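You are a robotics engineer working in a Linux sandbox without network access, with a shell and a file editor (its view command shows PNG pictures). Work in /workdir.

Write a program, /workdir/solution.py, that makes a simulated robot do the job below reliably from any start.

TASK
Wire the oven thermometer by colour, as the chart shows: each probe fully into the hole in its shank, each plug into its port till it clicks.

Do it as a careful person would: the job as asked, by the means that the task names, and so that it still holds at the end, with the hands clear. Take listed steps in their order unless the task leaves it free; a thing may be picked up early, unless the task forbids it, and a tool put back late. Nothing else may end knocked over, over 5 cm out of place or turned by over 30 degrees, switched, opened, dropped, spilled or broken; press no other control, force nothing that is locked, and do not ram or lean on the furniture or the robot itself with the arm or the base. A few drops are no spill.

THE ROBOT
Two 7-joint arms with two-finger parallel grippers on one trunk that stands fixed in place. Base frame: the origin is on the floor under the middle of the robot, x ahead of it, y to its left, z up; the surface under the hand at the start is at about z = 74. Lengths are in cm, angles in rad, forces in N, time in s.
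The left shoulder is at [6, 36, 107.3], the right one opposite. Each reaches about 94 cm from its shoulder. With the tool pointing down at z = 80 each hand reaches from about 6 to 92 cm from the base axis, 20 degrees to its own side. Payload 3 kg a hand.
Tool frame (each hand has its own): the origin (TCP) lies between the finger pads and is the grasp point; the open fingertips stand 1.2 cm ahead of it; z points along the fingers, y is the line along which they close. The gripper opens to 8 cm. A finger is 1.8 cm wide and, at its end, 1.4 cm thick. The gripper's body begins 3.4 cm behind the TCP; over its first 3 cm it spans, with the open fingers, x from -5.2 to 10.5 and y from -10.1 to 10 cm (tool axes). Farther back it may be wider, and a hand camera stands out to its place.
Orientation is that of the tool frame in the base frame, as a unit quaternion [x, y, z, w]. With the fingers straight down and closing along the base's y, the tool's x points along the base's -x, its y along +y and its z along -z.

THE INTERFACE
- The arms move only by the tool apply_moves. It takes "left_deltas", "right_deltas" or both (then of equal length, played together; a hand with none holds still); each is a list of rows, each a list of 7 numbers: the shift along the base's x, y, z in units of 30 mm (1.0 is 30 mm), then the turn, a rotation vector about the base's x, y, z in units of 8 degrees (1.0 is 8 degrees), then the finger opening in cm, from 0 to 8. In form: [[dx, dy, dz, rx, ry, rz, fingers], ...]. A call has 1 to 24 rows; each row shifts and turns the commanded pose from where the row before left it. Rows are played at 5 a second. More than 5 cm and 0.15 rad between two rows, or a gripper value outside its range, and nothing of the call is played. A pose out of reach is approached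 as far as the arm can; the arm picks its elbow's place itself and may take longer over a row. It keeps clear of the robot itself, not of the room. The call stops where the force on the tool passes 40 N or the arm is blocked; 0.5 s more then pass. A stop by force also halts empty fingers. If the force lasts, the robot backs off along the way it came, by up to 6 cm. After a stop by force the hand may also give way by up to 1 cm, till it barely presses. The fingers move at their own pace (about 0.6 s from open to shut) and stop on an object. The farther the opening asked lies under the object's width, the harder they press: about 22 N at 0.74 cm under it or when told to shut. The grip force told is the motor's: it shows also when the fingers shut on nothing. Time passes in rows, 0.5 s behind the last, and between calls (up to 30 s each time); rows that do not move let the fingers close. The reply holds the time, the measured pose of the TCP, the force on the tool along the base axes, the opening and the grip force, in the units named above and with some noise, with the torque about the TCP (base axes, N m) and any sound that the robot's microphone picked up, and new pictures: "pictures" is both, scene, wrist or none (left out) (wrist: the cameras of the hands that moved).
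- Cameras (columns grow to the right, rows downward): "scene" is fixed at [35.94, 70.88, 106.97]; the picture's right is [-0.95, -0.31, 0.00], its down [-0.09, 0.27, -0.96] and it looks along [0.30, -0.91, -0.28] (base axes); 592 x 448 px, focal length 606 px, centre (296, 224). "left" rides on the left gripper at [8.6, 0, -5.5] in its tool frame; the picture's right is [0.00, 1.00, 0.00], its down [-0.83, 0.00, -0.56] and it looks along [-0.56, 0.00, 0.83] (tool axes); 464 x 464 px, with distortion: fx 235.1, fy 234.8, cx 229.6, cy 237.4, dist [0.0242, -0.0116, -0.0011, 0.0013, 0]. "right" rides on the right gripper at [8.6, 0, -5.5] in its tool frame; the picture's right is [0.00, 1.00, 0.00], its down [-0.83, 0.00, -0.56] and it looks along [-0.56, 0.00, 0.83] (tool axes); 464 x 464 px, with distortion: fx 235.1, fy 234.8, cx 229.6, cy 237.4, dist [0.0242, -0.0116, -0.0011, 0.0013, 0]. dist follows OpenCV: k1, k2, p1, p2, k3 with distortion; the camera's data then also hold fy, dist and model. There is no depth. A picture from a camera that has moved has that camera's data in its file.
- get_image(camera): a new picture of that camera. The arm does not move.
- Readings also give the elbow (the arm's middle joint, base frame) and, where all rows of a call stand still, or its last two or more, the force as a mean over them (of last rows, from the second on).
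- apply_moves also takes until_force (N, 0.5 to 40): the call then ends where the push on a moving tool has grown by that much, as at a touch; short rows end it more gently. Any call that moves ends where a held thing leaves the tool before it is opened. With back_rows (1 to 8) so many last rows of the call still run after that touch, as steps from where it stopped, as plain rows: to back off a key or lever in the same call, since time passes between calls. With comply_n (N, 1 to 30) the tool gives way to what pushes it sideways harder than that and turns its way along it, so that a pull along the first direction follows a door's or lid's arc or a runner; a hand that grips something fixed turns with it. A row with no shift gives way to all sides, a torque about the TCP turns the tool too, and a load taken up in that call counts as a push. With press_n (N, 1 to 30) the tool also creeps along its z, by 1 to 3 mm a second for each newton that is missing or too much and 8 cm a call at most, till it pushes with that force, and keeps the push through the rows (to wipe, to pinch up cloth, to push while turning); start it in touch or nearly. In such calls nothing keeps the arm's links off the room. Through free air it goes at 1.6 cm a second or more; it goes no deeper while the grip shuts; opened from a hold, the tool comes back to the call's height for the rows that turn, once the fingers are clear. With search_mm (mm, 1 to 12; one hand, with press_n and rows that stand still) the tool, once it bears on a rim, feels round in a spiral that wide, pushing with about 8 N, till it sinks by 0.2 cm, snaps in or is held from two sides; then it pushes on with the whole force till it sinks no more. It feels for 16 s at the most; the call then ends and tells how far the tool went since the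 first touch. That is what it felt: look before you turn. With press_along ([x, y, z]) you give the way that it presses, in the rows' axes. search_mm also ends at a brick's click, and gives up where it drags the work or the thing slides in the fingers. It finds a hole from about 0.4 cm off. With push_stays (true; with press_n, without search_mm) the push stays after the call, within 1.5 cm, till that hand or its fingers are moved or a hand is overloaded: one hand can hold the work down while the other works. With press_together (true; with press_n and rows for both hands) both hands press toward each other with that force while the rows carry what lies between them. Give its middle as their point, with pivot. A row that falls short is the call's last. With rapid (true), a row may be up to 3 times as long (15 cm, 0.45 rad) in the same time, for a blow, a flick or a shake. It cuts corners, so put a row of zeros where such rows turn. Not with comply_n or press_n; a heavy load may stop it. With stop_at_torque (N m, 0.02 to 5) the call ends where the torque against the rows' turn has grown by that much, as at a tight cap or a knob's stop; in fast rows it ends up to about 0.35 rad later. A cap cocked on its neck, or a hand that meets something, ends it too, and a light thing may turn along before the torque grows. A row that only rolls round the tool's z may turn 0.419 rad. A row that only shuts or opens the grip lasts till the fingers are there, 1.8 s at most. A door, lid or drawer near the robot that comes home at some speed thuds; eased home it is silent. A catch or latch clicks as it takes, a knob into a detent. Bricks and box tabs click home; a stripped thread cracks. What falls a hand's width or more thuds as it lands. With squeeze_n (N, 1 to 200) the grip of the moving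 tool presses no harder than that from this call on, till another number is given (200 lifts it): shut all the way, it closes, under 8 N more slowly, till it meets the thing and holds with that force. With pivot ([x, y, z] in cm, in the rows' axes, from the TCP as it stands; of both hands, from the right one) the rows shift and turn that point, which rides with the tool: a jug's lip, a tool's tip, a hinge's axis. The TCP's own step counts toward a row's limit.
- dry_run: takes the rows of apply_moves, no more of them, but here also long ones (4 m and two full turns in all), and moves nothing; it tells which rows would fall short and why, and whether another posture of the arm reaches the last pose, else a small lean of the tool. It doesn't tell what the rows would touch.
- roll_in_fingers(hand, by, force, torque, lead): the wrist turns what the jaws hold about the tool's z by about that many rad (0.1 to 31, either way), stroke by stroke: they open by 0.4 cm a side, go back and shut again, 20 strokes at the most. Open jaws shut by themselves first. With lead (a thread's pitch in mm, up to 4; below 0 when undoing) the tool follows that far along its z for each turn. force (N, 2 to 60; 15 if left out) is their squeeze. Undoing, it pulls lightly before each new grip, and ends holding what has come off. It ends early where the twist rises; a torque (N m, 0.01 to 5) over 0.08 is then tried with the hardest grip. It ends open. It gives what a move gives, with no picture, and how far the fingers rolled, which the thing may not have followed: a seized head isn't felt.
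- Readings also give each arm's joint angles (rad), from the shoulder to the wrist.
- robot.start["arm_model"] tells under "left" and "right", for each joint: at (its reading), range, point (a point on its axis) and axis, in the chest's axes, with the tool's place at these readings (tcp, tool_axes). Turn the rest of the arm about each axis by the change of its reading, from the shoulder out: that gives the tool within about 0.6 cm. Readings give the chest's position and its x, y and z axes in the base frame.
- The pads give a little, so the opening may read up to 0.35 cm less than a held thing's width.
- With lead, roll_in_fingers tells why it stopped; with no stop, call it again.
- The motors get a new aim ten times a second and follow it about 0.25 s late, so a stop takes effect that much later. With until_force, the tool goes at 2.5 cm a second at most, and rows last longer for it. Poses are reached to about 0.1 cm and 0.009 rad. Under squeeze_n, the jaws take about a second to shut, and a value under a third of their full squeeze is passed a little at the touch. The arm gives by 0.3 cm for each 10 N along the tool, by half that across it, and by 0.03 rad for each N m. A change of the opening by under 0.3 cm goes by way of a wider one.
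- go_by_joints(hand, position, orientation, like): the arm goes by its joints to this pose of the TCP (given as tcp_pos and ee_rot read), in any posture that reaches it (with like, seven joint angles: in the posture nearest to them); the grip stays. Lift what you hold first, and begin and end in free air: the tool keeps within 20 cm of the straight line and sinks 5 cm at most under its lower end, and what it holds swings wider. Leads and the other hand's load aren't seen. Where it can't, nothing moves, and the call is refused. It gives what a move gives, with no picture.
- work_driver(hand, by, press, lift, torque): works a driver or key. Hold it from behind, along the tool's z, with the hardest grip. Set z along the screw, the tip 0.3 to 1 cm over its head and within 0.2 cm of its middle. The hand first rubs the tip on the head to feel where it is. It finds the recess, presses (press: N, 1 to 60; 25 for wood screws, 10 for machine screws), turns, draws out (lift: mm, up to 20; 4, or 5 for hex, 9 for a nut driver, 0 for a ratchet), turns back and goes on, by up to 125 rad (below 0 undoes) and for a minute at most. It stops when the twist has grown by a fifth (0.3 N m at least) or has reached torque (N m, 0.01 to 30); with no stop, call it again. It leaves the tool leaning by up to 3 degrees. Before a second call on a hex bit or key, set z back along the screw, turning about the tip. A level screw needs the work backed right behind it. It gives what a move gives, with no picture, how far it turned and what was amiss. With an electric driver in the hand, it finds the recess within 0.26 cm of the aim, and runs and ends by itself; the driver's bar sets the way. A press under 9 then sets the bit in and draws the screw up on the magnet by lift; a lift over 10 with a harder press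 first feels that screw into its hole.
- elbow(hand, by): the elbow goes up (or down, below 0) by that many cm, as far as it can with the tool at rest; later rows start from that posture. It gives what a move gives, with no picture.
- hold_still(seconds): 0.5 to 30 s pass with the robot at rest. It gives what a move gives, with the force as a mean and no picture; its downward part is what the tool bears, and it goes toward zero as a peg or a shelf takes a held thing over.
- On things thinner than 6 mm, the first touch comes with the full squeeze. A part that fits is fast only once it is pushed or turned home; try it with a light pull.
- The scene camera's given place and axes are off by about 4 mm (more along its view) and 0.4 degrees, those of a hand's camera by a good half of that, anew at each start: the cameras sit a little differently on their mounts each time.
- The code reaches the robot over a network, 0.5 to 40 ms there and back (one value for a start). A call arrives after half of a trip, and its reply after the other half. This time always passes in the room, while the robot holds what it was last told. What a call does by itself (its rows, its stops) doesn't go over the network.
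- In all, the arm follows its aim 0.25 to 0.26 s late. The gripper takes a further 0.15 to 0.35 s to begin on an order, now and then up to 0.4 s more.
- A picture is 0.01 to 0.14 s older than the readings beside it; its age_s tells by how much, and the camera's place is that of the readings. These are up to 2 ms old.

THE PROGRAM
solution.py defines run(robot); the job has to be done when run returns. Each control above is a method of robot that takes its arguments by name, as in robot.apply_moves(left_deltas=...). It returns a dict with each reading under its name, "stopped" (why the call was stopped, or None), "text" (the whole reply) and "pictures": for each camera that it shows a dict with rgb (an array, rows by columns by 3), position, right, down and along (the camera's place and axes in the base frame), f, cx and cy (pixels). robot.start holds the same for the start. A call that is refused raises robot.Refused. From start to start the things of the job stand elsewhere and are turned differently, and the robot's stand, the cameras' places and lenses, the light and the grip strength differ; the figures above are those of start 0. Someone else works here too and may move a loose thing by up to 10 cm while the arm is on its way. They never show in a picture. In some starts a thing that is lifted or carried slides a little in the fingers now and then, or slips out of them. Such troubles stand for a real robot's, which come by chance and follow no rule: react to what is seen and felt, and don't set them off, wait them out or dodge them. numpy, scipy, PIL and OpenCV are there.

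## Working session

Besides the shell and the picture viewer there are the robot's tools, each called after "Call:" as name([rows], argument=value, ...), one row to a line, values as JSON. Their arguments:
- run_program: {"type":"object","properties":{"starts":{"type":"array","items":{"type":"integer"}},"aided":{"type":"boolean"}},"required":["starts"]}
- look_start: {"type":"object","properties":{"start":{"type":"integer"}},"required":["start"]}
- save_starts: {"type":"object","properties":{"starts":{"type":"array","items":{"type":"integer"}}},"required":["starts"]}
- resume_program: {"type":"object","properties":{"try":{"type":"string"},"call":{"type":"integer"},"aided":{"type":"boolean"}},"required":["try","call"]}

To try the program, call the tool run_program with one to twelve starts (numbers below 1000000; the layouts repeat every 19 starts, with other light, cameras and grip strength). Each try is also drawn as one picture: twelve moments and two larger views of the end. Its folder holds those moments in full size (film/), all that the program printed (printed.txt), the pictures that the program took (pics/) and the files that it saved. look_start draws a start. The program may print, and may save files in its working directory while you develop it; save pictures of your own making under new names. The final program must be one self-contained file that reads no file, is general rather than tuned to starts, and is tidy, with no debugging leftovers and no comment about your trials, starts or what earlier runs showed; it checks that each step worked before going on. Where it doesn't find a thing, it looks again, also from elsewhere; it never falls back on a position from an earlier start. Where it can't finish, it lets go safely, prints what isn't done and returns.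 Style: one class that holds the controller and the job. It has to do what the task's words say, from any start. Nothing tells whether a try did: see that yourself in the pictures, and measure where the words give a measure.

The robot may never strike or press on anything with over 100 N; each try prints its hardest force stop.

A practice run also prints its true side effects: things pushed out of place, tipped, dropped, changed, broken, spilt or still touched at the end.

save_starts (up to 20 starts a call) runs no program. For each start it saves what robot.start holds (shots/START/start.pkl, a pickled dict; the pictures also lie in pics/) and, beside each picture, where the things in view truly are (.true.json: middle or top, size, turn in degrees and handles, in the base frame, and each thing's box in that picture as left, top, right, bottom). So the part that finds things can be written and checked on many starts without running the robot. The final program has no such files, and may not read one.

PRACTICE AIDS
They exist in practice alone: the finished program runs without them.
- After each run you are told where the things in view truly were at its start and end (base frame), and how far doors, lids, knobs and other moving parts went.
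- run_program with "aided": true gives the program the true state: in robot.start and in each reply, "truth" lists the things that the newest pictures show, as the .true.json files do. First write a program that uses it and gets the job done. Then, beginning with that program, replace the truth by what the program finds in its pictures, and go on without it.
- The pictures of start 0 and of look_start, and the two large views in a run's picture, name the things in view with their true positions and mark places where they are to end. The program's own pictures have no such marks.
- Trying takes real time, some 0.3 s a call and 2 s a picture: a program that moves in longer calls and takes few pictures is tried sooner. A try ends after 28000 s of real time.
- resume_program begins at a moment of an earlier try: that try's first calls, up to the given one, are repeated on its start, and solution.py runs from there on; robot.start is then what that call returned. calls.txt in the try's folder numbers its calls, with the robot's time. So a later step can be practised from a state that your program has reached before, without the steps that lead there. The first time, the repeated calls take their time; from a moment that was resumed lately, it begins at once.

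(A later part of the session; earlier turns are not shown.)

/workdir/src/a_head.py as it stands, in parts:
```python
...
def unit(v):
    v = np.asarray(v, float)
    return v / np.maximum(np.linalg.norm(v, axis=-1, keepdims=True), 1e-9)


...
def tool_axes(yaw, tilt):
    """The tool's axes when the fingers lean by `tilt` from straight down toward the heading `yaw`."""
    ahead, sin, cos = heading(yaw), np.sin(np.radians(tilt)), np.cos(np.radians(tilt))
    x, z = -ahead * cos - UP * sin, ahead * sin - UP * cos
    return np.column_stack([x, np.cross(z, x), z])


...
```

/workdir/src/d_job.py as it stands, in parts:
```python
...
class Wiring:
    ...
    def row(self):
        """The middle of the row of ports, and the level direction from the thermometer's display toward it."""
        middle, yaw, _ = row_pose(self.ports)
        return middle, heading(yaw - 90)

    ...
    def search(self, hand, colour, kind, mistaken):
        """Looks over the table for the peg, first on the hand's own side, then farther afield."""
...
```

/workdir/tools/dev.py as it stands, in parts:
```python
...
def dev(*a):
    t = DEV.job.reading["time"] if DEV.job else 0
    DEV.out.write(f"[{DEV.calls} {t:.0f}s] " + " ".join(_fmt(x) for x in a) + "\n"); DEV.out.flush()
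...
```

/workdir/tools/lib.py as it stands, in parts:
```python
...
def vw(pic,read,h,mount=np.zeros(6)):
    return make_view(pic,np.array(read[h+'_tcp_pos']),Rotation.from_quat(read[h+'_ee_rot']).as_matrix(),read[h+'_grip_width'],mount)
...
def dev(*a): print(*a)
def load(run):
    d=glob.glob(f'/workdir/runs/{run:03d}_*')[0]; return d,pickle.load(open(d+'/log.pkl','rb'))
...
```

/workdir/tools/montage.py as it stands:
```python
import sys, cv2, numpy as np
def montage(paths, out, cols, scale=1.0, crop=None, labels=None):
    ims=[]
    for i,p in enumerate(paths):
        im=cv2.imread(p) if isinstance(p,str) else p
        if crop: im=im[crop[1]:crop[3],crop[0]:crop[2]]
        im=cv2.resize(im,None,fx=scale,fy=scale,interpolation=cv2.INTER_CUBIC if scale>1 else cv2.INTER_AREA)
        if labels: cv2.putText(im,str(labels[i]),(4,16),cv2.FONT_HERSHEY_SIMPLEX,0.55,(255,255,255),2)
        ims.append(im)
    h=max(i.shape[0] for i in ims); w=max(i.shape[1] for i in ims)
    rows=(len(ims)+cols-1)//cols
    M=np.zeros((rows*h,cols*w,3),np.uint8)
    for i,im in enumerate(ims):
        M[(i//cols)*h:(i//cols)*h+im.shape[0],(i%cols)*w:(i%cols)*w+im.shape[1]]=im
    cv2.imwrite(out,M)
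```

```bash
cd /workdir; cat > tools/brief.py <<'EOF'
import sys,glob,re
for d in sorted(glob.glob(f'/workdir/runs/{int(sys.argv[1]):03d}_*')):
    if len(sys.argv)>2 and not d.endswith('start'+sys.argv[2]): continue
    print('==',d.split('/')[-1]); row=[]
    for l in open(d+'/dev.txt'):
        l=l.rstrip(); k=l.split()[2] if l.startswith('[') and len(l.split())>2 else ''
        n=re.findall(r'-?\d+\.?\d*',l.split('] ',1)[-1]); c=l.split()[0][1:] if l else ''
        if k=='found': w=l.split(); row.append(f"{c}:{w[3][0]}{w[4][1]} {w[6]}"+(' CROWD' if max(map(float,re.search(r'crowding \[(.*?)\]',l).group(1).split()))>.3 else '')+(' NOTFLAT' if 'flat False' in l else ''))
        elif k=='relocate': row.append('reloc'+('' if ' True ' in l else 'FAIL')+n[-1])
        elif k=='took': row.append(f'took{n[0]}')
        elif k=='held': row.append(f'held{n[0]}/{n[1]}')
        elif k=='socket': row.append(f'sock{n[0]}/{(float(n[1])**2+float(n[2])**2)**.5:.2f}')
        elif k=='met': row.append(f'met{n[2]}')
        elif k in('searched','pushed','pressed'): row.append(f'{k[:4]}({n[-3 if k=="pressed" else 0]},{n[-2 if k=="pressed" else 1]},{n[-1 if k=="pressed" else 2]})')
        elif k=='RESULT': print(' '.join(row),l.split()[1],'' if l.endswith('True True') else 'FAILED '+l[-12:]); row=[]
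        elif k in('fit','crowding','posture'): pass
        elif k=='calibrated': print('table',n[0])
        elif k=='depth': row.append('depth')
        else: row.append('<'+l[:int(sys.argv[3]) if len(sys.argv)>3 else 130]+'>')
    print(' '.join(row))
EOF
python3 tools/brief.py 7
```

```text
== 007_start13
table 74.00
<[5 10s] short left ([70.41 -2.95 89.68] -70 -34) ([72.16  2.11 91.52] -14.61 -16.68) (0.42 1.24 0.14 0.44 -0.07 1.75 0.23)> <[16 33s] short right ([72.87  3.35 90.29] 0 -12) ([72.31  2.48 91.45] -0.20 -11.71) (0.46 1.25 0.17 0.44 -0.06 1.63 0.53)> <[18 35s] short right ([70.41  9.48 89.68] 70 -34) ([72.23  2.52 91.55] 0.20 -12.05) (0.46 1.25 0.17 0.43 -0.05 1.64 0.52)> 32:yr 0.92 reloc1.13 44:yr 1.00 took1.14 held0.54/-0.07 sock0.78/0.03 met1.33 push(-0.02,-0.,3.60) 109s] 
65:rr 0.94 reloc1.13 77:rr 0.98 took1.15 held0.69/-0.03 sock0.78/0.06 met1.19 push(-0.,0.07,3.63) 166s] 
<[96 177s] short right ([72.14  3.35 91.19] 0 -14) ([71.46  2.58 91.59] -0.23 -13.55) (0.47 1.19 0.11 0.53 0.01 1.62 0.52)> 101:gr 0.92 reloc1.11 113:gr 0.96 took1.11 held0.57/-0.07 sock0.89/0.02 met1.39 push(-0.15,0.05,3.57) 230s] 
134:br 0.75 reloc1.11 146:br 0.83 took1.13 held0.35/-0.02 sock0.90/0.03 met1.21 push(-0.01,0.,3.67) 289s] 
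170:yl 0.91 reloc1.11 182:yl 1.00 took1.14 held0.50/-0.01 sock1.00/0.03 met0.44 push(0.01,0.02,1.27) 350s] 
203:rl 0.93 reloc1.14 215:rl 0.99 took1.11 held0.71/-0.01 sock1.00/0.02 met0.46 push(0.01,-0.01,1.40) 406s] 
<[234 418s] short right ([72.15  3.35 91.19] 0 -14) ([71.49  2.68 91.6 ] -0.24 -13.55) (0.43 1.25 0.29 0.45 -0.15 1.66 0.55)> 239:gl 0.92 reloc1.14 depth 255:gl 0.92 reloc1.13 267:gl 0.95 took1.13 held0.61/-0.02 sock1.00/0.06 met-0.04 sear(0.18,0.28,0.81) pres(0.16,0.27,0.92) pres(0.19,0.26,1.37) 506s] 
<[285 510s] short right ([64.19 -2.98 82.97] 65.56 47.22) ([64.16 -2.84 81.91] 65.51 46.00) (-0.39 1.01 0.83 2.06 -0.30 -0.14 -0.84> 290:bl 0.84 took1.16 held0.44/-0.01 sock1.00/0.03 met0.51 <[304 541s] short right ([65.9  -2.26 78.88] 59.13 44.77) ([65.92 -2.27 79.52] 59.13 45.23) (-0.26 1.03 0.79 1.99 0.09 -0.23 -1.08)> push(0.03,0.03,1.06) pres(0.05,0.04,1.45) 544s] 
<[307 548s] short right ([63.73 -5.94 83.34] 59.14 45.45) ([63.72 -5.91 82.56] 59.14 44.99) (-0.40 0.93 0.86 2.16 0.06 -0.23 -1.06)> <[309 553s] end cpu 17.89>
== 007_start2
table 73.99
<[19 42s] short right ([60.37 14.93 89.68] 70 -34) ([61.84 11.12 91.39] 25.86 -20.12) (0.62 1.26 0.20 0.42 -0.10 1.81 0.26)> 33:yr 0.91 CROWD reloc0.25 45:yr 0.99 took1.14 held0.53/-0.06 sock0.85/0.04 met1.13 push(0.11,-0.07,3.53) 117s] 
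66:rr 0.98 took1.16 held0.69/0.01 sock0.85/0.04 met0.17 sear(-0.01,0.02,3.67) 154s] 
90:gr 0.94 reloc1.10 102:gr 0.99 took1.14 held0.54/-0.11 sock0.86/0.02 met0.08 sear(-0.01,-0.13,3.60) 220s] 
depth 127:br 0.68 reloc1.12 139:br 0.88 took1.17 held0.40/-0.05 sock0.90/0.07 met1.31 push(0.02,0.09,3.64) 284s] 
163:yl 1.00 CROWD reloc1.22 176:yl 0.98 CROWD reloc1.12 188:yl 0.99 took1.16 held0.38/-0.09 sock1.00/0.03 met-0.05 sear(0.03,-0.19,0.84) pres(0.01,-0.18,1.27) 386s] 
210:rl 0.93 took1.13 held0.69/0.02 sock1.00/0.10 met0.27 sear(0.29,-0.06,1.43) 428s] 
235:gl 1.00 took1.13 held0.65/-0.05 sock1.00/0.08 met0.43 push(-0.04,-0.03,1.19) pres(-0.03,-0.01,1.42) 473s] 
257:bl 0.83 took1.14 held0.53/-0.05 sock1.00/0.02 met0.39 push(-0.01,0.01,1.35) 507s] 
<[275 515s] end cpu 18.52>
== 007_start6
table 74.00
<[3 8s] short left ([71.54 -4.78 90.29] 0 -12) ([71.35 -4.23 91.61] 0.00 -11.71) (0.48 1.22 0.15 0.49 -0.04 1.61 0.55)> <[5 10s] short left ([ 68.97 -10.43  89.68] -70 -34) ([71.32 -4.18 91.6 ] -0.33 -11.93) (0.48 1.23 0.15 0.48 -0.04 1.62 0.54)> <[18 37s] short right ([69.03  1.93 89.68] 70 -34) ([70.53 -2.   91.5 ] 25.79 -19.70) (0.45 1.22 0.13 0.47 -0.10 1.80 0.06)> 32:yr 0.85 reloc1.12 44:yr 0.99 took1.17 held0.51/-0.02 sock0.84/0.02 met1.25 push(-0.01,0.04,3.57) 110s] 
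65:rr 0.96 took1.16 held0.67/0.01 sock0.76/0.03 met1.31 push(-0.06,0.01,3.64) 146s] 
89:gr 0.98 took1.16 held0.46/-0.05 sock0.50/0.06 held0.47/0.06 sock0.74/0.05 met1.35 push(-0.04,-0.02,3.69) 201s] 
117:br 0.85 took1.16 held0.40/-0.11 sock0.73/0.04 met1.23 push(-0.06,-0.08,3.60) 236s] 
<[136 248s] short left ([70.81 -4.48 91.2 ] 0 -14) ([70.49 -3.98 91.59] 0.05 -13.78) (0.48 1.15 0.11 0.62 0.03 1.58 0.54)> 141:yl 0.99 took1.15 held0.49/-0.04 sock1.00/0.06 met0.38 push(0.04,0.06,1.30) 278s] 
162:rl 0.98 took1.20 held0.75/-0.04 sock1.00/0.09 met0.13 sear(-0.05,0.09,1.38) 314s] 
186:gl 0.98 took1.19 held0.61/-0.04 sock1.00/0.05 met0.16 sear(-0.03,0.01,1.41) 358s] 
207:bl 0.86 took1.17 held0.43/-0.03 sock1.00/0.04 met0.44 push(0.,-0.01,1.35) 392s] 
<[225 400s] end cpu 14.34>
== 007_start8
table 74.03
<[19 43s] short right ([58.46  9.04 89.68] 70 -34) ([58.9   7.95 91.52] 57.69 -30.04) (0.64 1.09 0.23 0.72 -0.32 1.85 -0.21)> 33:yr 0.93 took1.16 held0.55/-0.07 sock0.68/0.05 met1.31 push(-0.03,0.01,3.66) 95s] 
55:rr 0.90 reloc1.14 67:rr 0.99 took1.18 held0.69/0.02 sock0.30/0.71 held0.72/0.00 sock0.71/0.03 met0.09 sear(-0.04,0.06,3.67) 166s] 
96:gr 0.93 reloc1.13 108:gr 0.97 took1.15 held0.49/-0.17 sock0.88/0.02 met1.31 push(-0.09,0.02,3.52) 230s] 
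129:br 0.72 reloc1.15 141:br 0.87 took1.15 held0.27/-0.02 sock0.89/0.03 met1.30 push(-0.02,0.02,3.62) 288s] 
165:yl 0.94 took1.22 held0.49/-0.04 sock1.00/0.08 met0.16 sear(0.04,-0.07,1.42) 330s] 
186:rl 0.99 took1.15 held0.68/-0.03 sock1.00/0.08 met0.48 push(-0.01,0.03,1.25) pres(0.04,0.04,1.44) 369s] 
<[203 373s] short left ([51.75 12.1  83.27] -64.83 45.40) ([51.7  12.24 82.56] -64.77 44.86) (0.52 0.34 -0.09 2.39 2.00 0.55 -2.58)> 211:gl 0.92 reloc1.14 223:gl 0.91 took1.17 held0.57/-0.04 sock1.00/0.06 met0.09 sear(0.01,-0.01,1.41) 435s] 
244:bl 0.83 took1.16 held0.43/-0.00 sock1.00/0.07 met0.23 sear(-0.24,0.09,1.39) 475s] 
<[262 483s] end cpu 15.69>
```

```bash
cd /workdir && sed -i 's#def load(run):#def load(run,start=None):#; s#_\*.)\[0\]; return#_*"+("" if start is None else "start%d"%start))[0]; return#' tools/lib.py && python3 - <<'EOF'
s=open('/workdir/tools/lib.py').read()
s=s[:s.index('def load')]+'''def load(run,start=None):
    d=glob.glob(f"/workdir/runs/{run:03d}_*"+("" if start is None else "start%d"%start))[0]; return d,pickle.load(open(d+'/log.pkl','rb'))
def ev(e): return vw(e['pic'],e['read'],e['cam'],e['mount'])
def at(L,call): return min(L,key=lambda e:abs(e['call']-call))
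def show(items,cols=4,scale=1.0,crop=None):
    E=[]
    for run,start,calls in items:
        d,L=load(run,start); E+=[(start,at(L,c)) for c in calls]
    montage([e['pic']['rgb'][...,::-1].copy() for _,e in E],'/workdir/view/a.png',cols,scale,crop,labels=[f"s{s} {e['call']} {e['tag']}" for s,e in E])
'''
open('/workdir/tools/lib.py','w').write(s)
EOF
for s in 13 2 8; do grep -E "took|held|socket|met|searched" runs/007_start$s/dev.txt | awk '/took/{buf=""} {buf=buf"\n"$0} /searched/{print buf}' | cut -c1-140 | tail -$([ $s = 2 ] && echo 12 || echo 6); done; grep -E "socket 0.[35]" runs/007_start{6,8}/dev.txt
python3 - <<'EOF'
exec(open('/workdir/tools/lib.py').read())
show([(7,13,[255,277]),(7,2,[163,198,220]),(7,8,[254,77+10]),(7,6,[99])])
for sg,p,yaw,tilt in((1,[71.35,-4.23,91.61],0,-11.7),(-1,[72.31,2.48,91.45],0,-11.7),(-1,[58.9,7.95,91.52],57.7,-30),(1,[70.49,-3.98,91.59],0,-13.8),(1,[72.16,2.11,91.52],-14.6,-16.7)):
    A=tool_axes(yaw,tilt); back=np.array([6,36*sg,107.3])-(np.array(p)-20.7*A[:,2]); lv=back-A[:,2]*(back@A[:,2]); print(np.linalg.norm(back-8.8*unit(lv)))
EOF
```

```text
[272 481s] took 1.13 0.81 [0.48 0.07 1.88] [0.7  0.04 0.71] err[ 0.02  0.04 -0.18] tilt95 yaw-152.0
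[277 490s] held 0.61 -0.02 err[0.02 0.1  0.06] tilt6 yaw63.0 1.13
[277 490s] socket 1.00 [-0.06  0.01  0.  ]
[280 494s] met [ 0.02 -0.03] -0.04
[281 500s] searched [0.18 0.28] 0.81 False (-0.40 -0.10 0.40)

[193 362s] took 1.16 0.98 [0.6  0.03 2.05] [0.7  0.01 0.71] err[-0.04 -0.03  0.01] tilt90 yaw50.0
[198 371s] held 0.38 -0.09 err[-0.02 -0.06  0.08] tilt5 yaw25.0 1.16
[198 371s] socket 1.00 [-0.    0.03  0.  ]
[201 375s] met [-0.02  0.13] -0.05
[202 382s] searched [ 0.03 -0.19] 0.84 False (0.50 0.60 -0.30)

[216 407s] took 1.13 1.00 [0.75 0.03 2.05] [0.71 0.   0.7 ] err[ 0.04 -0.02 -0.09] tilt90 yaw-79.0
[221 416s] held 0.69 0.02 err[ 0.04 -0.1  -0.03] tilt1 yaw-153.0 1.13
[221 416s] socket 1.00 [-0.  -0.1  0. ]
[224 421s] met [ 0.01 -0.04] 0.27
[225 428s] searched [ 0.29 -0.06] 1.43 True (0.40 -0.40 0.40)

[249 454s] took 1.16 0.65 [ 0.72 -0.01  2.03] [ 0.71 -0.01  0.71] err[0.02 0.04 0.05] tilt90 yaw124.0
[254 462s] held 0.43 -0.00 err[-0.01  0.02  0.  ] tilt1 yaw66.0 1.16
[254 462s] socket 1.00 [-0.05 -0.05  0.  ]
[257 467s] met [-0.02 -0.02] 0.23
[258 475s] searched [-0.24  0.09] 1.39 True (-0.20 -0.20 0.40)
runs/007_start6/dev.txt:[99 182s] socket 0.50 [-0.05  0.03  0.  ]
runs/007_start8/dev.txt:[77 146s] socket 0.30 [-0.7  0.1  0. ]
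71.9422109657978
71.91413667942348
71.2564921050331
71.77444156434659
72.00381928940465
```

View /workdir/view/a.png

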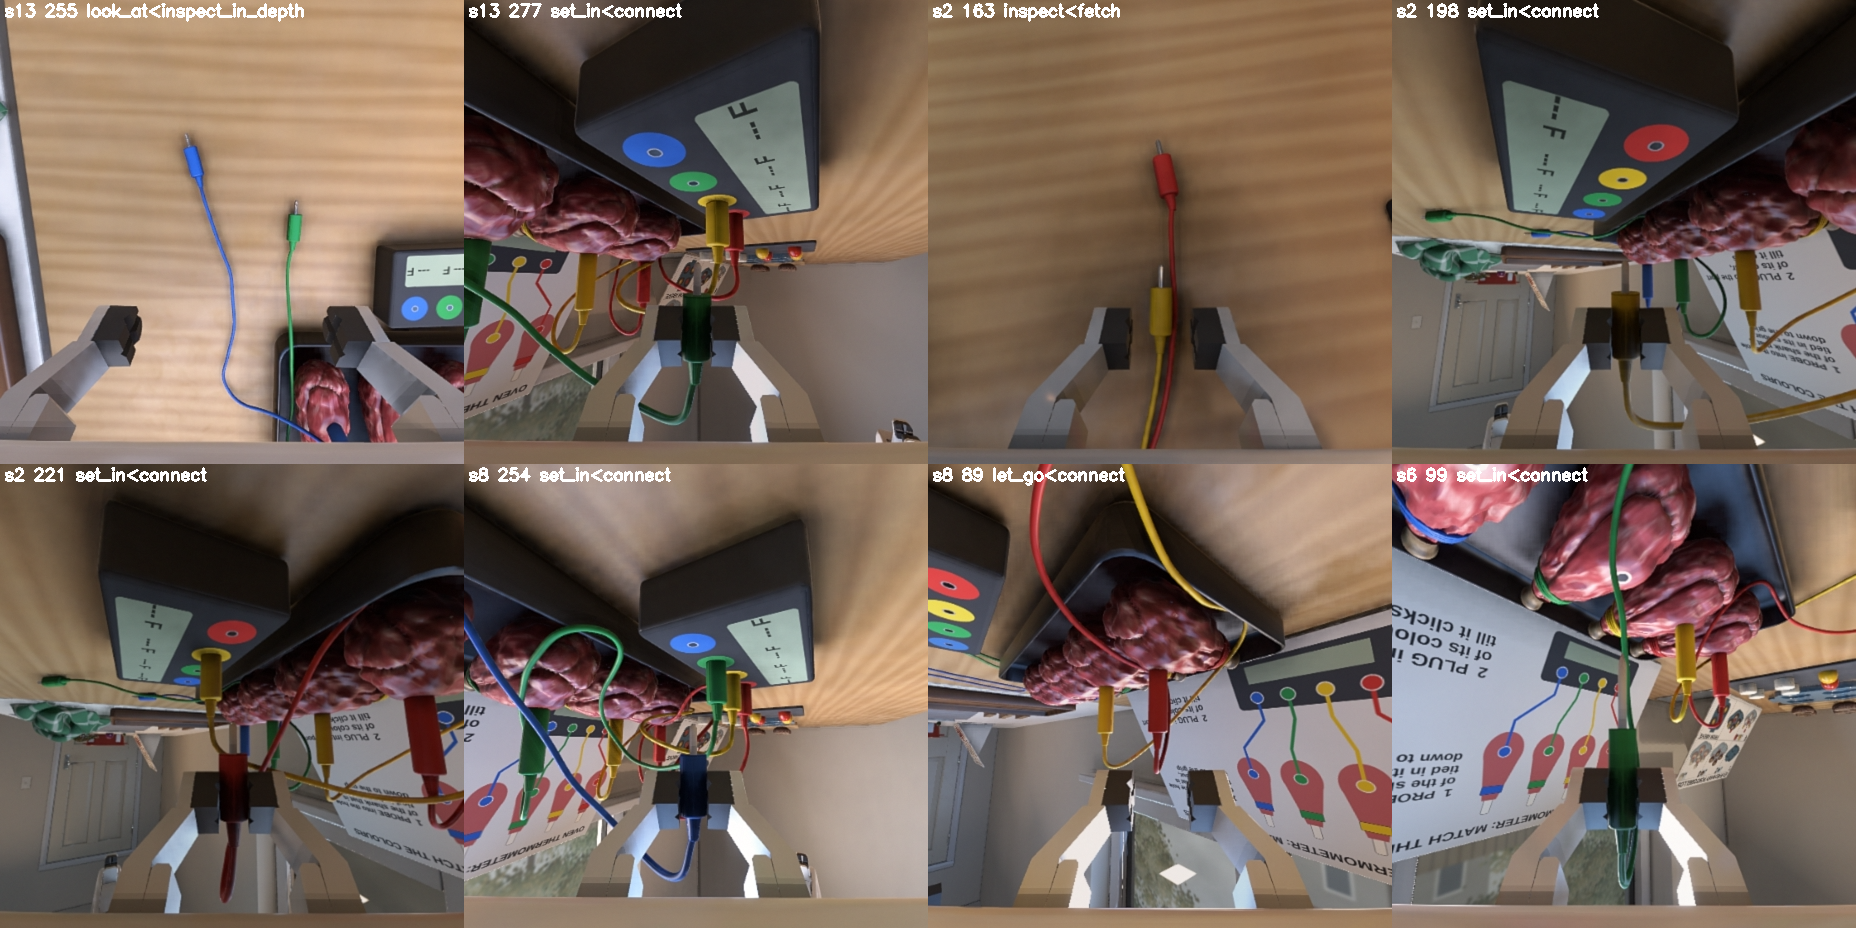

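```bash
cd /workdir && cat tools/build.sh && cat tools/dev.py && wc -l src/*.py && ls
```

```text
#!/bin/bash
# build.sh dev | final
cd /workdir
if [ "$1" = final ]; then cat src/[a-d]_*.py | grep -v '# DEV$' > solution.py; else cat src/[a-d]_*.py tools/dev.py > solution.py; fi
python3 -m py_compile solution.py && wc -l solution.py


# ======================================================================== development only
import pickle, time, traceback, sys
np.set_printoptions(precision=2, suppress=True, linewidth=220)
DEV = SimpleNamespace(log=[], truth={}, calls=0, job=None, out=None, maps=0)
CAP = 750
def dev_held(job, hand, view, peg):
    DEV.log[-1]['held'] = peg
def _fmt(a):
    if isinstance(a, (float, np.floating)): return f"{a:.2f}"
    if isinstance(a, (tuple, list)): return "(" + " ".join(_fmt(x) for x in a) + ")"
    return str(a)
def dev(*a):
    t = DEV.job.reading["time"] if DEV.job else 0
    DEV.out.write(f"[{DEV.calls} {t:.0f}s] " + " ".join(_fmt(x) for x in a) + "\n"); DEV.out.flush()
def dev_view(job, hand, reply):
    DEV.log.append(dict(call=DEV.calls, tag=sys._getframe(2).f_code.co_name + "<" + sys._getframe(3).f_code.co_name, cam=hand, pic=reply["pictures"][hand], truth=reply.get("truth"),
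                        read={k: v for k, v in reply.items() if k not in ("pictures", "text", "truth")}, mount=job.mount[hand].copy(),
                        table=job.table, ports=job.ports and dict(job.ports), holes=job.holes and dict(job.holes), seated=set(job.seated)))
def dev_error(peg):
    t = DEV.truth.get(peg.colour + " " + peg.kind)
    if t is None: return ""
    c = peg.shoulder - peg.way * (0.7 if peg.kind == "probe" else 1.1)
    return f"err{c - t['centre']} tilt{t['tilt']} yaw{t['yaw']}"
def dev_calibrated(job):
    dev("calibrated table", job.table, job.row()[0], np.array(list(job.holes.values())).ravel())
def dev_map(job, view):
    im = np.ascontiguousarray(sample(view, view.rgb, job.map_grid)[..., ::-1].astype(np.uint8))
    im[job.clutter] = im[job.clutter] // 2 + np.array([100, 0, 100], np.uint8); im[job.cords] = im[job.cords] // 2 + 120
    for p in job.lying.values():
        a, b = [tuple(((p.shoulder + p.way * k - job.map_grid[0, 0])[:2] / job.MAP_STEP).astype(int)) for k in (METAL[p.kind], -GRIP[p.kind])]
        cv2.line(im, a, b, (0, 0, 0), 1)
    cv2.imwrite(f"map_{DEV.calls:03d}.jpg", im)
class Spy:
    def __init__(s, robot): s._r = robot
    def __getattr__(s, name):
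        f = getattr(s._r, name)
        if name in ("start", "Refused"): return f
        def call(**kw):
            DEV.calls += 1
            if DEV.job.reading['time'] > CAP: raise RuntimeError('time cap')
            rep = f(**kw)
            if rep.get("truth") is not None and rep.get("pictures"): DEV.truth = {t["name"]: t for t in rep["truth"]}
            heard = [l for l in rep["text"].split("\n") if "heard" in l]
            if heard and "snap" not in heard[0]: dev("HEARD", heard)
            return rep
        return call
def run(robot):
    DEV.out = open("dev.txt", "w")
    DEV.job = job = Wiring(Spy(robot))
    try:
        job.work()
    except Exception:
        print(traceback.format_exc()[-300:]); DEV.out.write(traceback.format_exc())
    finally:
        dev("end cpu", time.process_time())
        pickle.dump(DEV.log, open("log.pkl", "wb"))
   72 src/a_head.py
  262 src/b_vision.py
   57 src/c_calib.py
  697 src/d_job.py
 1088 total
__pycache__
pics
runs
shots
solution.py
src
start0
tools
view
```

```bash
cd /workdir && cat src/a_head.py src/b_vision.py
```

```text
"""Wires an oven thermometer by colour: the four probes into their shanks, then the four plugs into their ports.

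Probes and plugs ("pegs") lie flat. A hand takes one leaning back by 45 degrees and sets it in leaning forward by
45 degrees. A peg that cannot be taken so where it lies is first pinched from above and laid down in a free place.
Lengths are in cm, angles in degrees, forces in N.
"""
import itertools
from types import SimpleNamespace

import cv2
import numpy as np
from scipy.optimize import least_squares
from scipy.spatial.transform import Rotation

HANDS = ("left", "right")
SIDE = {"left": 1, "right": -1}
COLOURS = ("red", "yellow", "green", "blue")
KINDS = ("probe", "plug")
UP = np.array([0.0, 0.0, 1.0])

# A peg is placed by its shoulder (where the metal meets the grip) and by the way that its tip points.
METAL = {"probe": 3.6, "plug": 1.4}
GRIP = {"probe": 4.0, "plug": 2.6}
RELIEF = 1.0
RADIUS = 0.62

PORT_HEIGHT, PORT_PITCH, PORT_RADIUS = 3.2, 3.1, 1.17
HOLE_HEIGHT, HOLE_PITCH, HOLE_RADIUS, RING_RADIUS = 5.9, 6.8, 0.28, 0.43
TIE_HEIGHT, TIE_DISTANCE = 4.3, 6.9

# The hand camera's place and its axes (right, down, along) in the tool frame.
CAMERA_PLACE = np.array([8.6, 0.0, -5.5])
CAMERA_AXES = np.array([[0.0, -0.8274, -0.5616], [1.0, 0.0, 0.0], [0.0, -0.5616, 0.8274]])


# ---------------------------------------------------------------------------------------------------- geometry

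def unit(v):
    v = np.asarray(v, float)
    return v / np.maximum(np.linalg.norm(v, axis=-1, keepdims=True), 1e-9)


def distance(a, b):
    return float(np.linalg.norm(np.asarray(a, float) - b))


def heading(yaw):
    yaw = np.radians(yaw)
    return np.stack([np.cos(yaw), np.sin(yaw), np.zeros_like(yaw)], -1)


def yaw_of(v):
    return float(np.degrees(np.arctan2(v[1], v[0])))


def wrapped(angle):
    return (angle + 180) % 360 - 180


def tool_axes(yaw, tilt):
    """The tool's axes when the fingers lean by `tilt` from straight down toward the heading `yaw`."""
    ahead, sin, cos = heading(yaw), np.sin(np.radians(tilt)), np.cos(np.radians(tilt))
    x, z = -ahead * cos - UP * sin, ahead * sin - UP * cos
    return np.column_stack([x, np.cross(z, x), z])


def level_grid(middle, reach, step):
    """Points of the level square around `middle`; rows run along y and columns along x."""
    count = int(round(reach / step))
    x, y = np.meshgrid(np.arange(-count, count + 1) * step, np.arange(-count, count + 1) * step)
    return np.asarray(middle, float) + np.stack([x, y, np.zeros_like(x)], -1)


# ------------------------------------------------------------------------------------------------------ pictures

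def make_view(picture, tcp, axes, opening, mount):
    """A hand camera's picture with its geometry, how strongly each pixel shows each colour, and what the hand hides."""
    rgb = np.ascontiguousarray(picture["rgb"], np.float32)
    red, green, blue = np.moveaxis(np.log(cv2.GaussianBlur(rgb, (0, 0), 0.6) + 8), -1, 0)
    a, b = red - green, green - blue
    tints = {"red": (a - 0.7 * np.abs(b) - 0.15) / 0.85, "yellow": np.minimum(b - 1.5 * a, a + b - 0.3) / 0.7,
             "green": np.minimum(-a, b - 0.5 * a) / 0.8, "blue": (np.minimum(-a, -b) + 0.15) / 0.75}
    given = Rotation.from_matrix(np.column_stack([picture[name] for name in ("right", "down", "along")]))
    view = SimpleNamespace(
        rgb=rgb, warmth=a + b, tint={colour: np.clip(tints[colour], 0, 1) for colour in COLOURS},
        tcp=tcp, tool=axes, given=given.as_matrix(), dist=np.asarray(picture.get("dist", np.zeros(5)), float),
        focal=np.array([picture["f"], picture.get("fy", picture["f"])]), centre=np.array([picture["cx"], picture["cy"]]))
    set_mount(view, mount)
    view.seen = np.ones(rgb.shape[:2], np.float32)
    parts = [[(x, y, -3.4) for x in (-1.9, 2.1) for y in np.linspace(-10, 10, 9)]]
    for side in (-1, 1):
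        parts.append([(x * wide, side * (opening / 2 + y), z) for x in (-1, 1)
                      for wide, y, z in ((1.0, -0.05, 1.3), (1.0, 1.55, 1.3), (1.3, 0.2, -3.4), (1.4, 2.9, -3.4))])
    for part in parts:
        hull = cv2.convexHull(np.round(project(view, tcp + np.array(part) @ axes.T)).astype(np.int32))
        cv2.fillConvexPoly(view.seen, hull, 0)
    return view


def set_mount(view, mount):
    """Places the camera by its mount's error: a shift and a twist in the camera's own axes."""
    view.eye = view.tcp + view.given @ (CAMERA_PLACE @ CAMERA_AXES + mount[:3])
    view.axes = view.given @ Rotation.from_rotvec(mount[3:]).as_matrix()


def project(view, points):
    local = (points - view.eye) @ view.axes
    depth = np.maximum(local[..., 2], 0.05)
    x, y = np.clip(local[..., 0] / depth, -1.6, 1.6), np.clip(local[..., 1] / depth, -1.6, 1.6)
    k1, k2, p1, p2, k3 = view.dist
    r2 = x * x + y * y
    gain = 1 + r2 * (k1 + r2 * (k2 + r2 * k3))
    bent = [x * gain + 2 * p1 * x * y + p2 * (r2 + 2 * x * x), y * gain + p1 * (r2 + 2 * y * y) + 2 * p2 * x * y]
    return view.centre + view.focal * np.stack(bent, -1)


def sample(view, image, points):
    """What `image`, a layer of the view, shows at these points; zero outside the picture."""
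    pixels = project(view, points).astype(np.float32)
    rows = pixels.reshape(-1, pixels.shape[-2] if pixels.ndim > 1 else 1, 2)
    values = cv2.remap(image, rows, None, cv2.INTER_LINEAR, borderMode=cv2.BORDER_CONSTANT)
    return values.reshape(pixels.shape[:-1] + image.shape[2:])


def ring_filter(inner, outer, step, size):
    count = int(np.ceil(size / step))
    radius = np.hypot(*np.mgrid[-count:count + 1, -count:count + 1]) * step
    ring = ((radius >= inner) & (radius <= outer)).astype(np.float32)
    return ring / ring.sum()


def peaks(score, apart, least, most):
    """Rows and columns of the highest local maxima."""
    rows, columns = np.nonzero((score >= cv2.dilate(score, np.ones((2 * apart + 1,) * 2, np.uint8))) & (score > least))
    found = []
    for i in np.argsort(-score[rows, columns]):
        if all(max(abs(rows[i] - r), abs(columns[i] - c)) > apart for r, c in found):
            found.append((rows[i], columns[i]))
        if len(found) == most:
            break
    return found


# ---------------------------------------------------------------------------------------------- ports and holes

def find_ports(view, table):
    """Searches the whole view for the row of four coloured discs; gives each colour's port, or None."""
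    step = 0.2
    grid = level_grid([*view.eye[:2], table + PORT_HEIGHT], 42, step)
    seen = sample(view, view.seen, grid)
    kernel = ring_filter(0.7, 1.0, step, 1.7) - ring_filter(1.4, 1.7, step, 1.7)
    discs = [cv2.filter2D(sample(view, view.tint[colour], grid) * seen, -1, kernel) for colour in COLOURS]
    spots = [[(grid[cell], disc[cell]) for cell in peaks(disc, 5, 0.15, 6)] for disc in discs]
    best, ports = 0, None
    for row in itertools.product(*spots):
        places = np.array([place for place, _ in row])
        middle = places.mean(0)
        way = np.linalg.svd(places - middle)[2][0]
        ideal = middle + np.outer(np.argsort(np.argsort(places @ way)) - 1.5, way) * PORT_PITCH
        score = sum(value for _, value in row)
        if np.abs(ideal - places).max() < 0.55 and score > best:
            best, ports = score, dict(zip(COLOURS, ideal))
    return ports


def fit_disc(view, colour, middle):
    """The middle of a port's disc from its rim, and the share of the rim that was clear."""
    outward = heading(np.arange(0, 360, 6.0))
    design = np.column_stack([outward[:, :2], np.ones(len(outward))])
    middle, radius, clear = middle.copy(), PORT_RADIUS, 0.0
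    for half in (0.5, 0.36, 0.33):
        points = middle + outward[:, None] * (radius + np.linspace(-half, half, 33))[:, None]
        rgb, tint = sample(view, view.rgb, points), sample(view, view.tint[colour], points)
        inside, outside = rgb[:, :3].mean(1), rgb[:, -3:].mean(1)
        contrast = inside - outside
        share = np.einsum("ntc,nc->n", rgb - outside[:, None], contrast) / ((contrast ** 2).sum(1) + 1) / rgb.shape[1]
        rim = (2 * share - 1) * half
        usable = (tint[:, :3].mean(1) > 0.3) & (contrast.max(1) > 25) & (sample(view, view.seen, points).min(1) > 0.5)
        if usable.sum() < 15:
            return middle, 0.0
        weight = usable.astype(float)
        for _ in range(6):
            shift = np.linalg.lstsq(design * weight[:, None], rim * weight, rcond=None)[0]
            error = rim - design @ shift
            weight = usable / (1 + (error / 0.05) ** 2)
        middle[:2] += shift[:2]
        radius = np.clip(radius + shift[2], PORT_RADIUS - 0.15, PORT_RADIUS + 0.15)
        clear = float(np.mean(usable & (np.abs(error) < 0.06)))
    return middle, clear


def hole_scores(view, middle, reach, step):
    """How well each point of a level square looks like a dark hole in a pale ring."""
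    count = int(round(0.62 / step))
    radius = np.hypot(*np.mgrid[-count:count + 1, -count:count + 1]) * step
    pattern = np.select([radius < HOLE_RADIUS, radius < RING_RADIUS], [0, 1], 0.3).astype(np.float32)
    pattern = cv2.GaussianBlur(pattern, (0, 0), 0.065 / step)
    grid = level_grid(middle, reach + count * step, step)
    green = np.ascontiguousarray(sample(view, view.rgb, grid)[..., 1])
    grid = grid[count:-count, count:-count]
    return grid, cv2.matchTemplate(green, pattern, cv2.TM_CCOEFF_NORMED) * (sample(view, view.seen, grid) > 0.5)


def fit_hole(view, guess, reach):
    """The middle of the hole nearest to the guess, and how well it matches."""
    step = 0.04
    grid, score = hole_scores(view, guess, reach, step)
    row, column = np.array(np.unravel_index(score[1:-1, 1:-1].argmax(), score[1:-1, 1:-1].shape)) + 1
    shift = [np.clip(0.5 * (low - high) / min(low - 2 * top + high, -1e-6), -1, 1) for low, top, high
             in (score[row, column - 1:column + 2], score[row - 1:row + 2, column])]
    return grid[row, column] + step * np.array([*shift, 0]), float(score[row, column])


def find_holes(view, table, ports):
    """Finds the row of four holes beside the thermometer; gives each colour's hole, by its shank's tie, or None."""
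    near = np.mean(list(ports.values()), 0)
    step = 0.08
    grid, score = hole_scores(view, [*near[:2], table + HOLE_HEIGHT], 28, step)
    meat = cv2.filter2D(sample(view, view.tint["red"], grid), -1, ring_filter(0.6, 1.3, step, 1.3))
    score = score * np.clip(meat / 0.12, 0, 1) * (np.linalg.norm(grid - near, axis=-1) > 7)
    spots = [(grid[cell], score[cell]) for cell in peaks(score.astype(np.float32), 6, 0.3, 14)]
    best, holes = 0, None
    for row in itertools.combinations(spots, 4):
        places = np.array([place for place, _ in row])
        middle = places.mean(0)
        way = np.linalg.svd(places - middle)[2][0]
        ideal = middle + np.outer(np.argsort(np.argsort(places @ way)) - 1.5, way) * HOLE_PITCH
        total = sum(value for _, value in row) - 0.3 * np.abs(ideal - places).max()
        if np.abs(ideal - places).max() < 1.0 and total > best:
            best, holes, across = total, places, way
    if holes is None:
        return None
    options = []
    for back in (np.cross(UP, across), np.cross(across, UP)):
        ties = holes + back * TIE_DISTANCE + UP * (TIE_HEIGHT - HOLE_HEIGHT)
        band = (ties[:, None, None] + np.linspace(-1.5, 1.5, 16)[:, None, None] * back
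                + np.linspace(-0.8, 0.8, 7)[:, None] * across)
        shown = {colour: sample(view, view.tint[colour], band).mean(2).max(1) for colour in COLOURS}
        for order in itertools.permutations(range(4)):
            values = [shown[colour][i] for colour, i in zip(COLOURS, order)]
            options.append((sum(values), min(values), order))
    _, weakest, order = max(options)
    return {colour: holes[i] for colour, i in zip(COLOURS, order)} if weakest > 0.2 else None


# ---------------------------------------------------------------------------------------------------------- pegs

def peg_rating(view, colour, kind, shoulders, ways, margin):
    """How well each pose's outline parts the colour from its surroundings: about 1 at the best, 0 for nothing."""
    length = GRIP[kind]
    shoulders, ways = shoulders[:, None], ways[:, None]
    ray = unit(shoulders - ways * length / 2 - view.eye)
    side = unit(np.cross(ways, ray))
    deep = np.cross(side, ways)
    lengthwise = ways / np.maximum((deep * ray).sum(-1, keepdims=True), 0.4)
    tint = view.tint[colour]

    def contrast(points, outward):
        return (sample(view, tint, points - outward * margin) - sample(view, tint, points + outward * margin)).mean(1)

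    def face(end, sign, offsets):
        offsets = np.array(offsets)[:, None]
        bulge = -sign * np.sign(((end - view.eye) * ways).sum(-1, keepdims=True)) * np.sqrt(RADIUS ** 2 - offsets ** 2)
        return end + side * offsets + deep * bulge

    spine = shoulders - ways * np.linspace(0.3, length - 0.3, 6)[:, None]
    flanks = np.array([contrast(spine + sign * side * RADIUS, sign * side) for sign in (-1, 1)])
    front = contrast(face(shoulders, 1, [-0.4, -0.25, 0.25, 0.4]), lengthwise)
    rear = face(shoulders - ways * length, -1, [-0.47, 0.47])
    beyond = np.array([0.5, 0.8, 1.1])[:, None]
    relief = sample(view, tint, shoulders - ways * (length + beyond)) - sample(view, tint, shoulders + ways * beyond)
    longer = sample(view, tint, np.concatenate([shoulders - ways * (length + 1.05) + side * [[-0.33], [0.33]],
                                                shoulders + ways * 0.9 + side * [[-0.33], [0.33]]], 1))
    return (0.22 * flanks.mean(0) + 0.28 * flanks.min(0) + 0.22 * front + 0.16 * contrast(rear, -lengthwise)
            + 0.12 * relief.mean(1) - 0.45 * longer.reshape(-1, 2, 2).min(2).sum(1))


def refine_peg(views, peg, freedoms, spread):
    """Moves the peg by ever smaller random steps to where the views rate it best.

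    Each freedom is a pair: a shift, and a turn (rotation vector) about the middle of the grip."""
    shifts, turns = (np.array(part, float) for part in zip(*freedoms))
    chance = np.random.default_rng(0)
    half = GRIP[peg.kind] / 2
    middle, way = peg.shoulder - peg.way * half, peg.way
    for size in spread * 0.72 ** np.arange(9):
        steps = chance.normal(size=(120, len(freedoms))) * size
        steps[0] = 0
        middles, ways = middle + steps @ shifts, Rotation.from_rotvec(steps @ turns).apply(way)
        rating = np.mean([peg_rating(view, peg.colour, peg.kind, middles + ways * half, ways,
                                     max(0.14, 0.6 * size, 0.0075 * distance(middle, view.eye))) for view in views], 0)
        top = np.argsort(-rating)[:6]
        middle, way = middles[top].mean(0), unit(ways[top].mean(0))
    return changed(peg, shoulder=middle + way * half, way=way, rating=float(rating[top].mean()))


def find_pegs(view, colour, height, middle, reach):
    """All that looks like a level probe or plug of this colour at this height, the best first."""
    step = 0.15
    grid = level_grid([*middle[:2], height], reach, step)
    blobs = cv2.blur(sample(view, view.tint[colour], grid) * sample(view, view.seen, grid), (7, 7))
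    yaws, slides = (part.ravel() for part in np.meshgrid(np.arange(0, 360, 10.0), np.arange(-1.8, 1.9, 0.3)))
    ways, still = heading(yaws), np.zeros(3)
    level = [((1, 0, 0), still), ((0, 1, 0), still), (still, UP * 0.5)]
    found = []
    for cell in peaks(blobs, 7, 0.35, 80):
        for kind in KINDS:
            shoulders = grid[cell] + ways * (GRIP[kind] / 2 + slides)[:, None]
            rating = peg_rating(view, colour, kind, shoulders, ways, 0.35)
            best = rating.argmax()
            if rating[best] > 0.3:
                found.append(SimpleNamespace(colour=colour, kind=kind, shoulder=shoulders[best], way=ways[best],
                                             rating=rating[best]))
    found = sorted(found, key=lambda peg: -peg.rating)[:12]
    pegs = []
    for peg in sorted((refine_peg([view], peg, level, 0.25) for peg in found), key=lambda peg: -peg.rating):
        if all(axis_distance(other, grip_middle(peg)) > 0.9 for other in pegs):
            pegs.append(peg)
    return pegs


def changed(peg, **fields):
    return SimpleNamespace(**{**vars(peg), **fields})


def grip_middle(peg):
    return peg.shoulder - peg.way * GRIP[peg.kind] / 2


def axis_distance(peg, points):
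    """How far the points are from the peg's axis, taken from its tip to the end of its relief."""
    along = np.clip((points - peg.shoulder) @ peg.way, -GRIP[peg.kind] - RELIEF, METAL[peg.kind])
    return np.linalg.norm(points - peg.shoulder - along[..., None] * peg.way, axis=-1)
```

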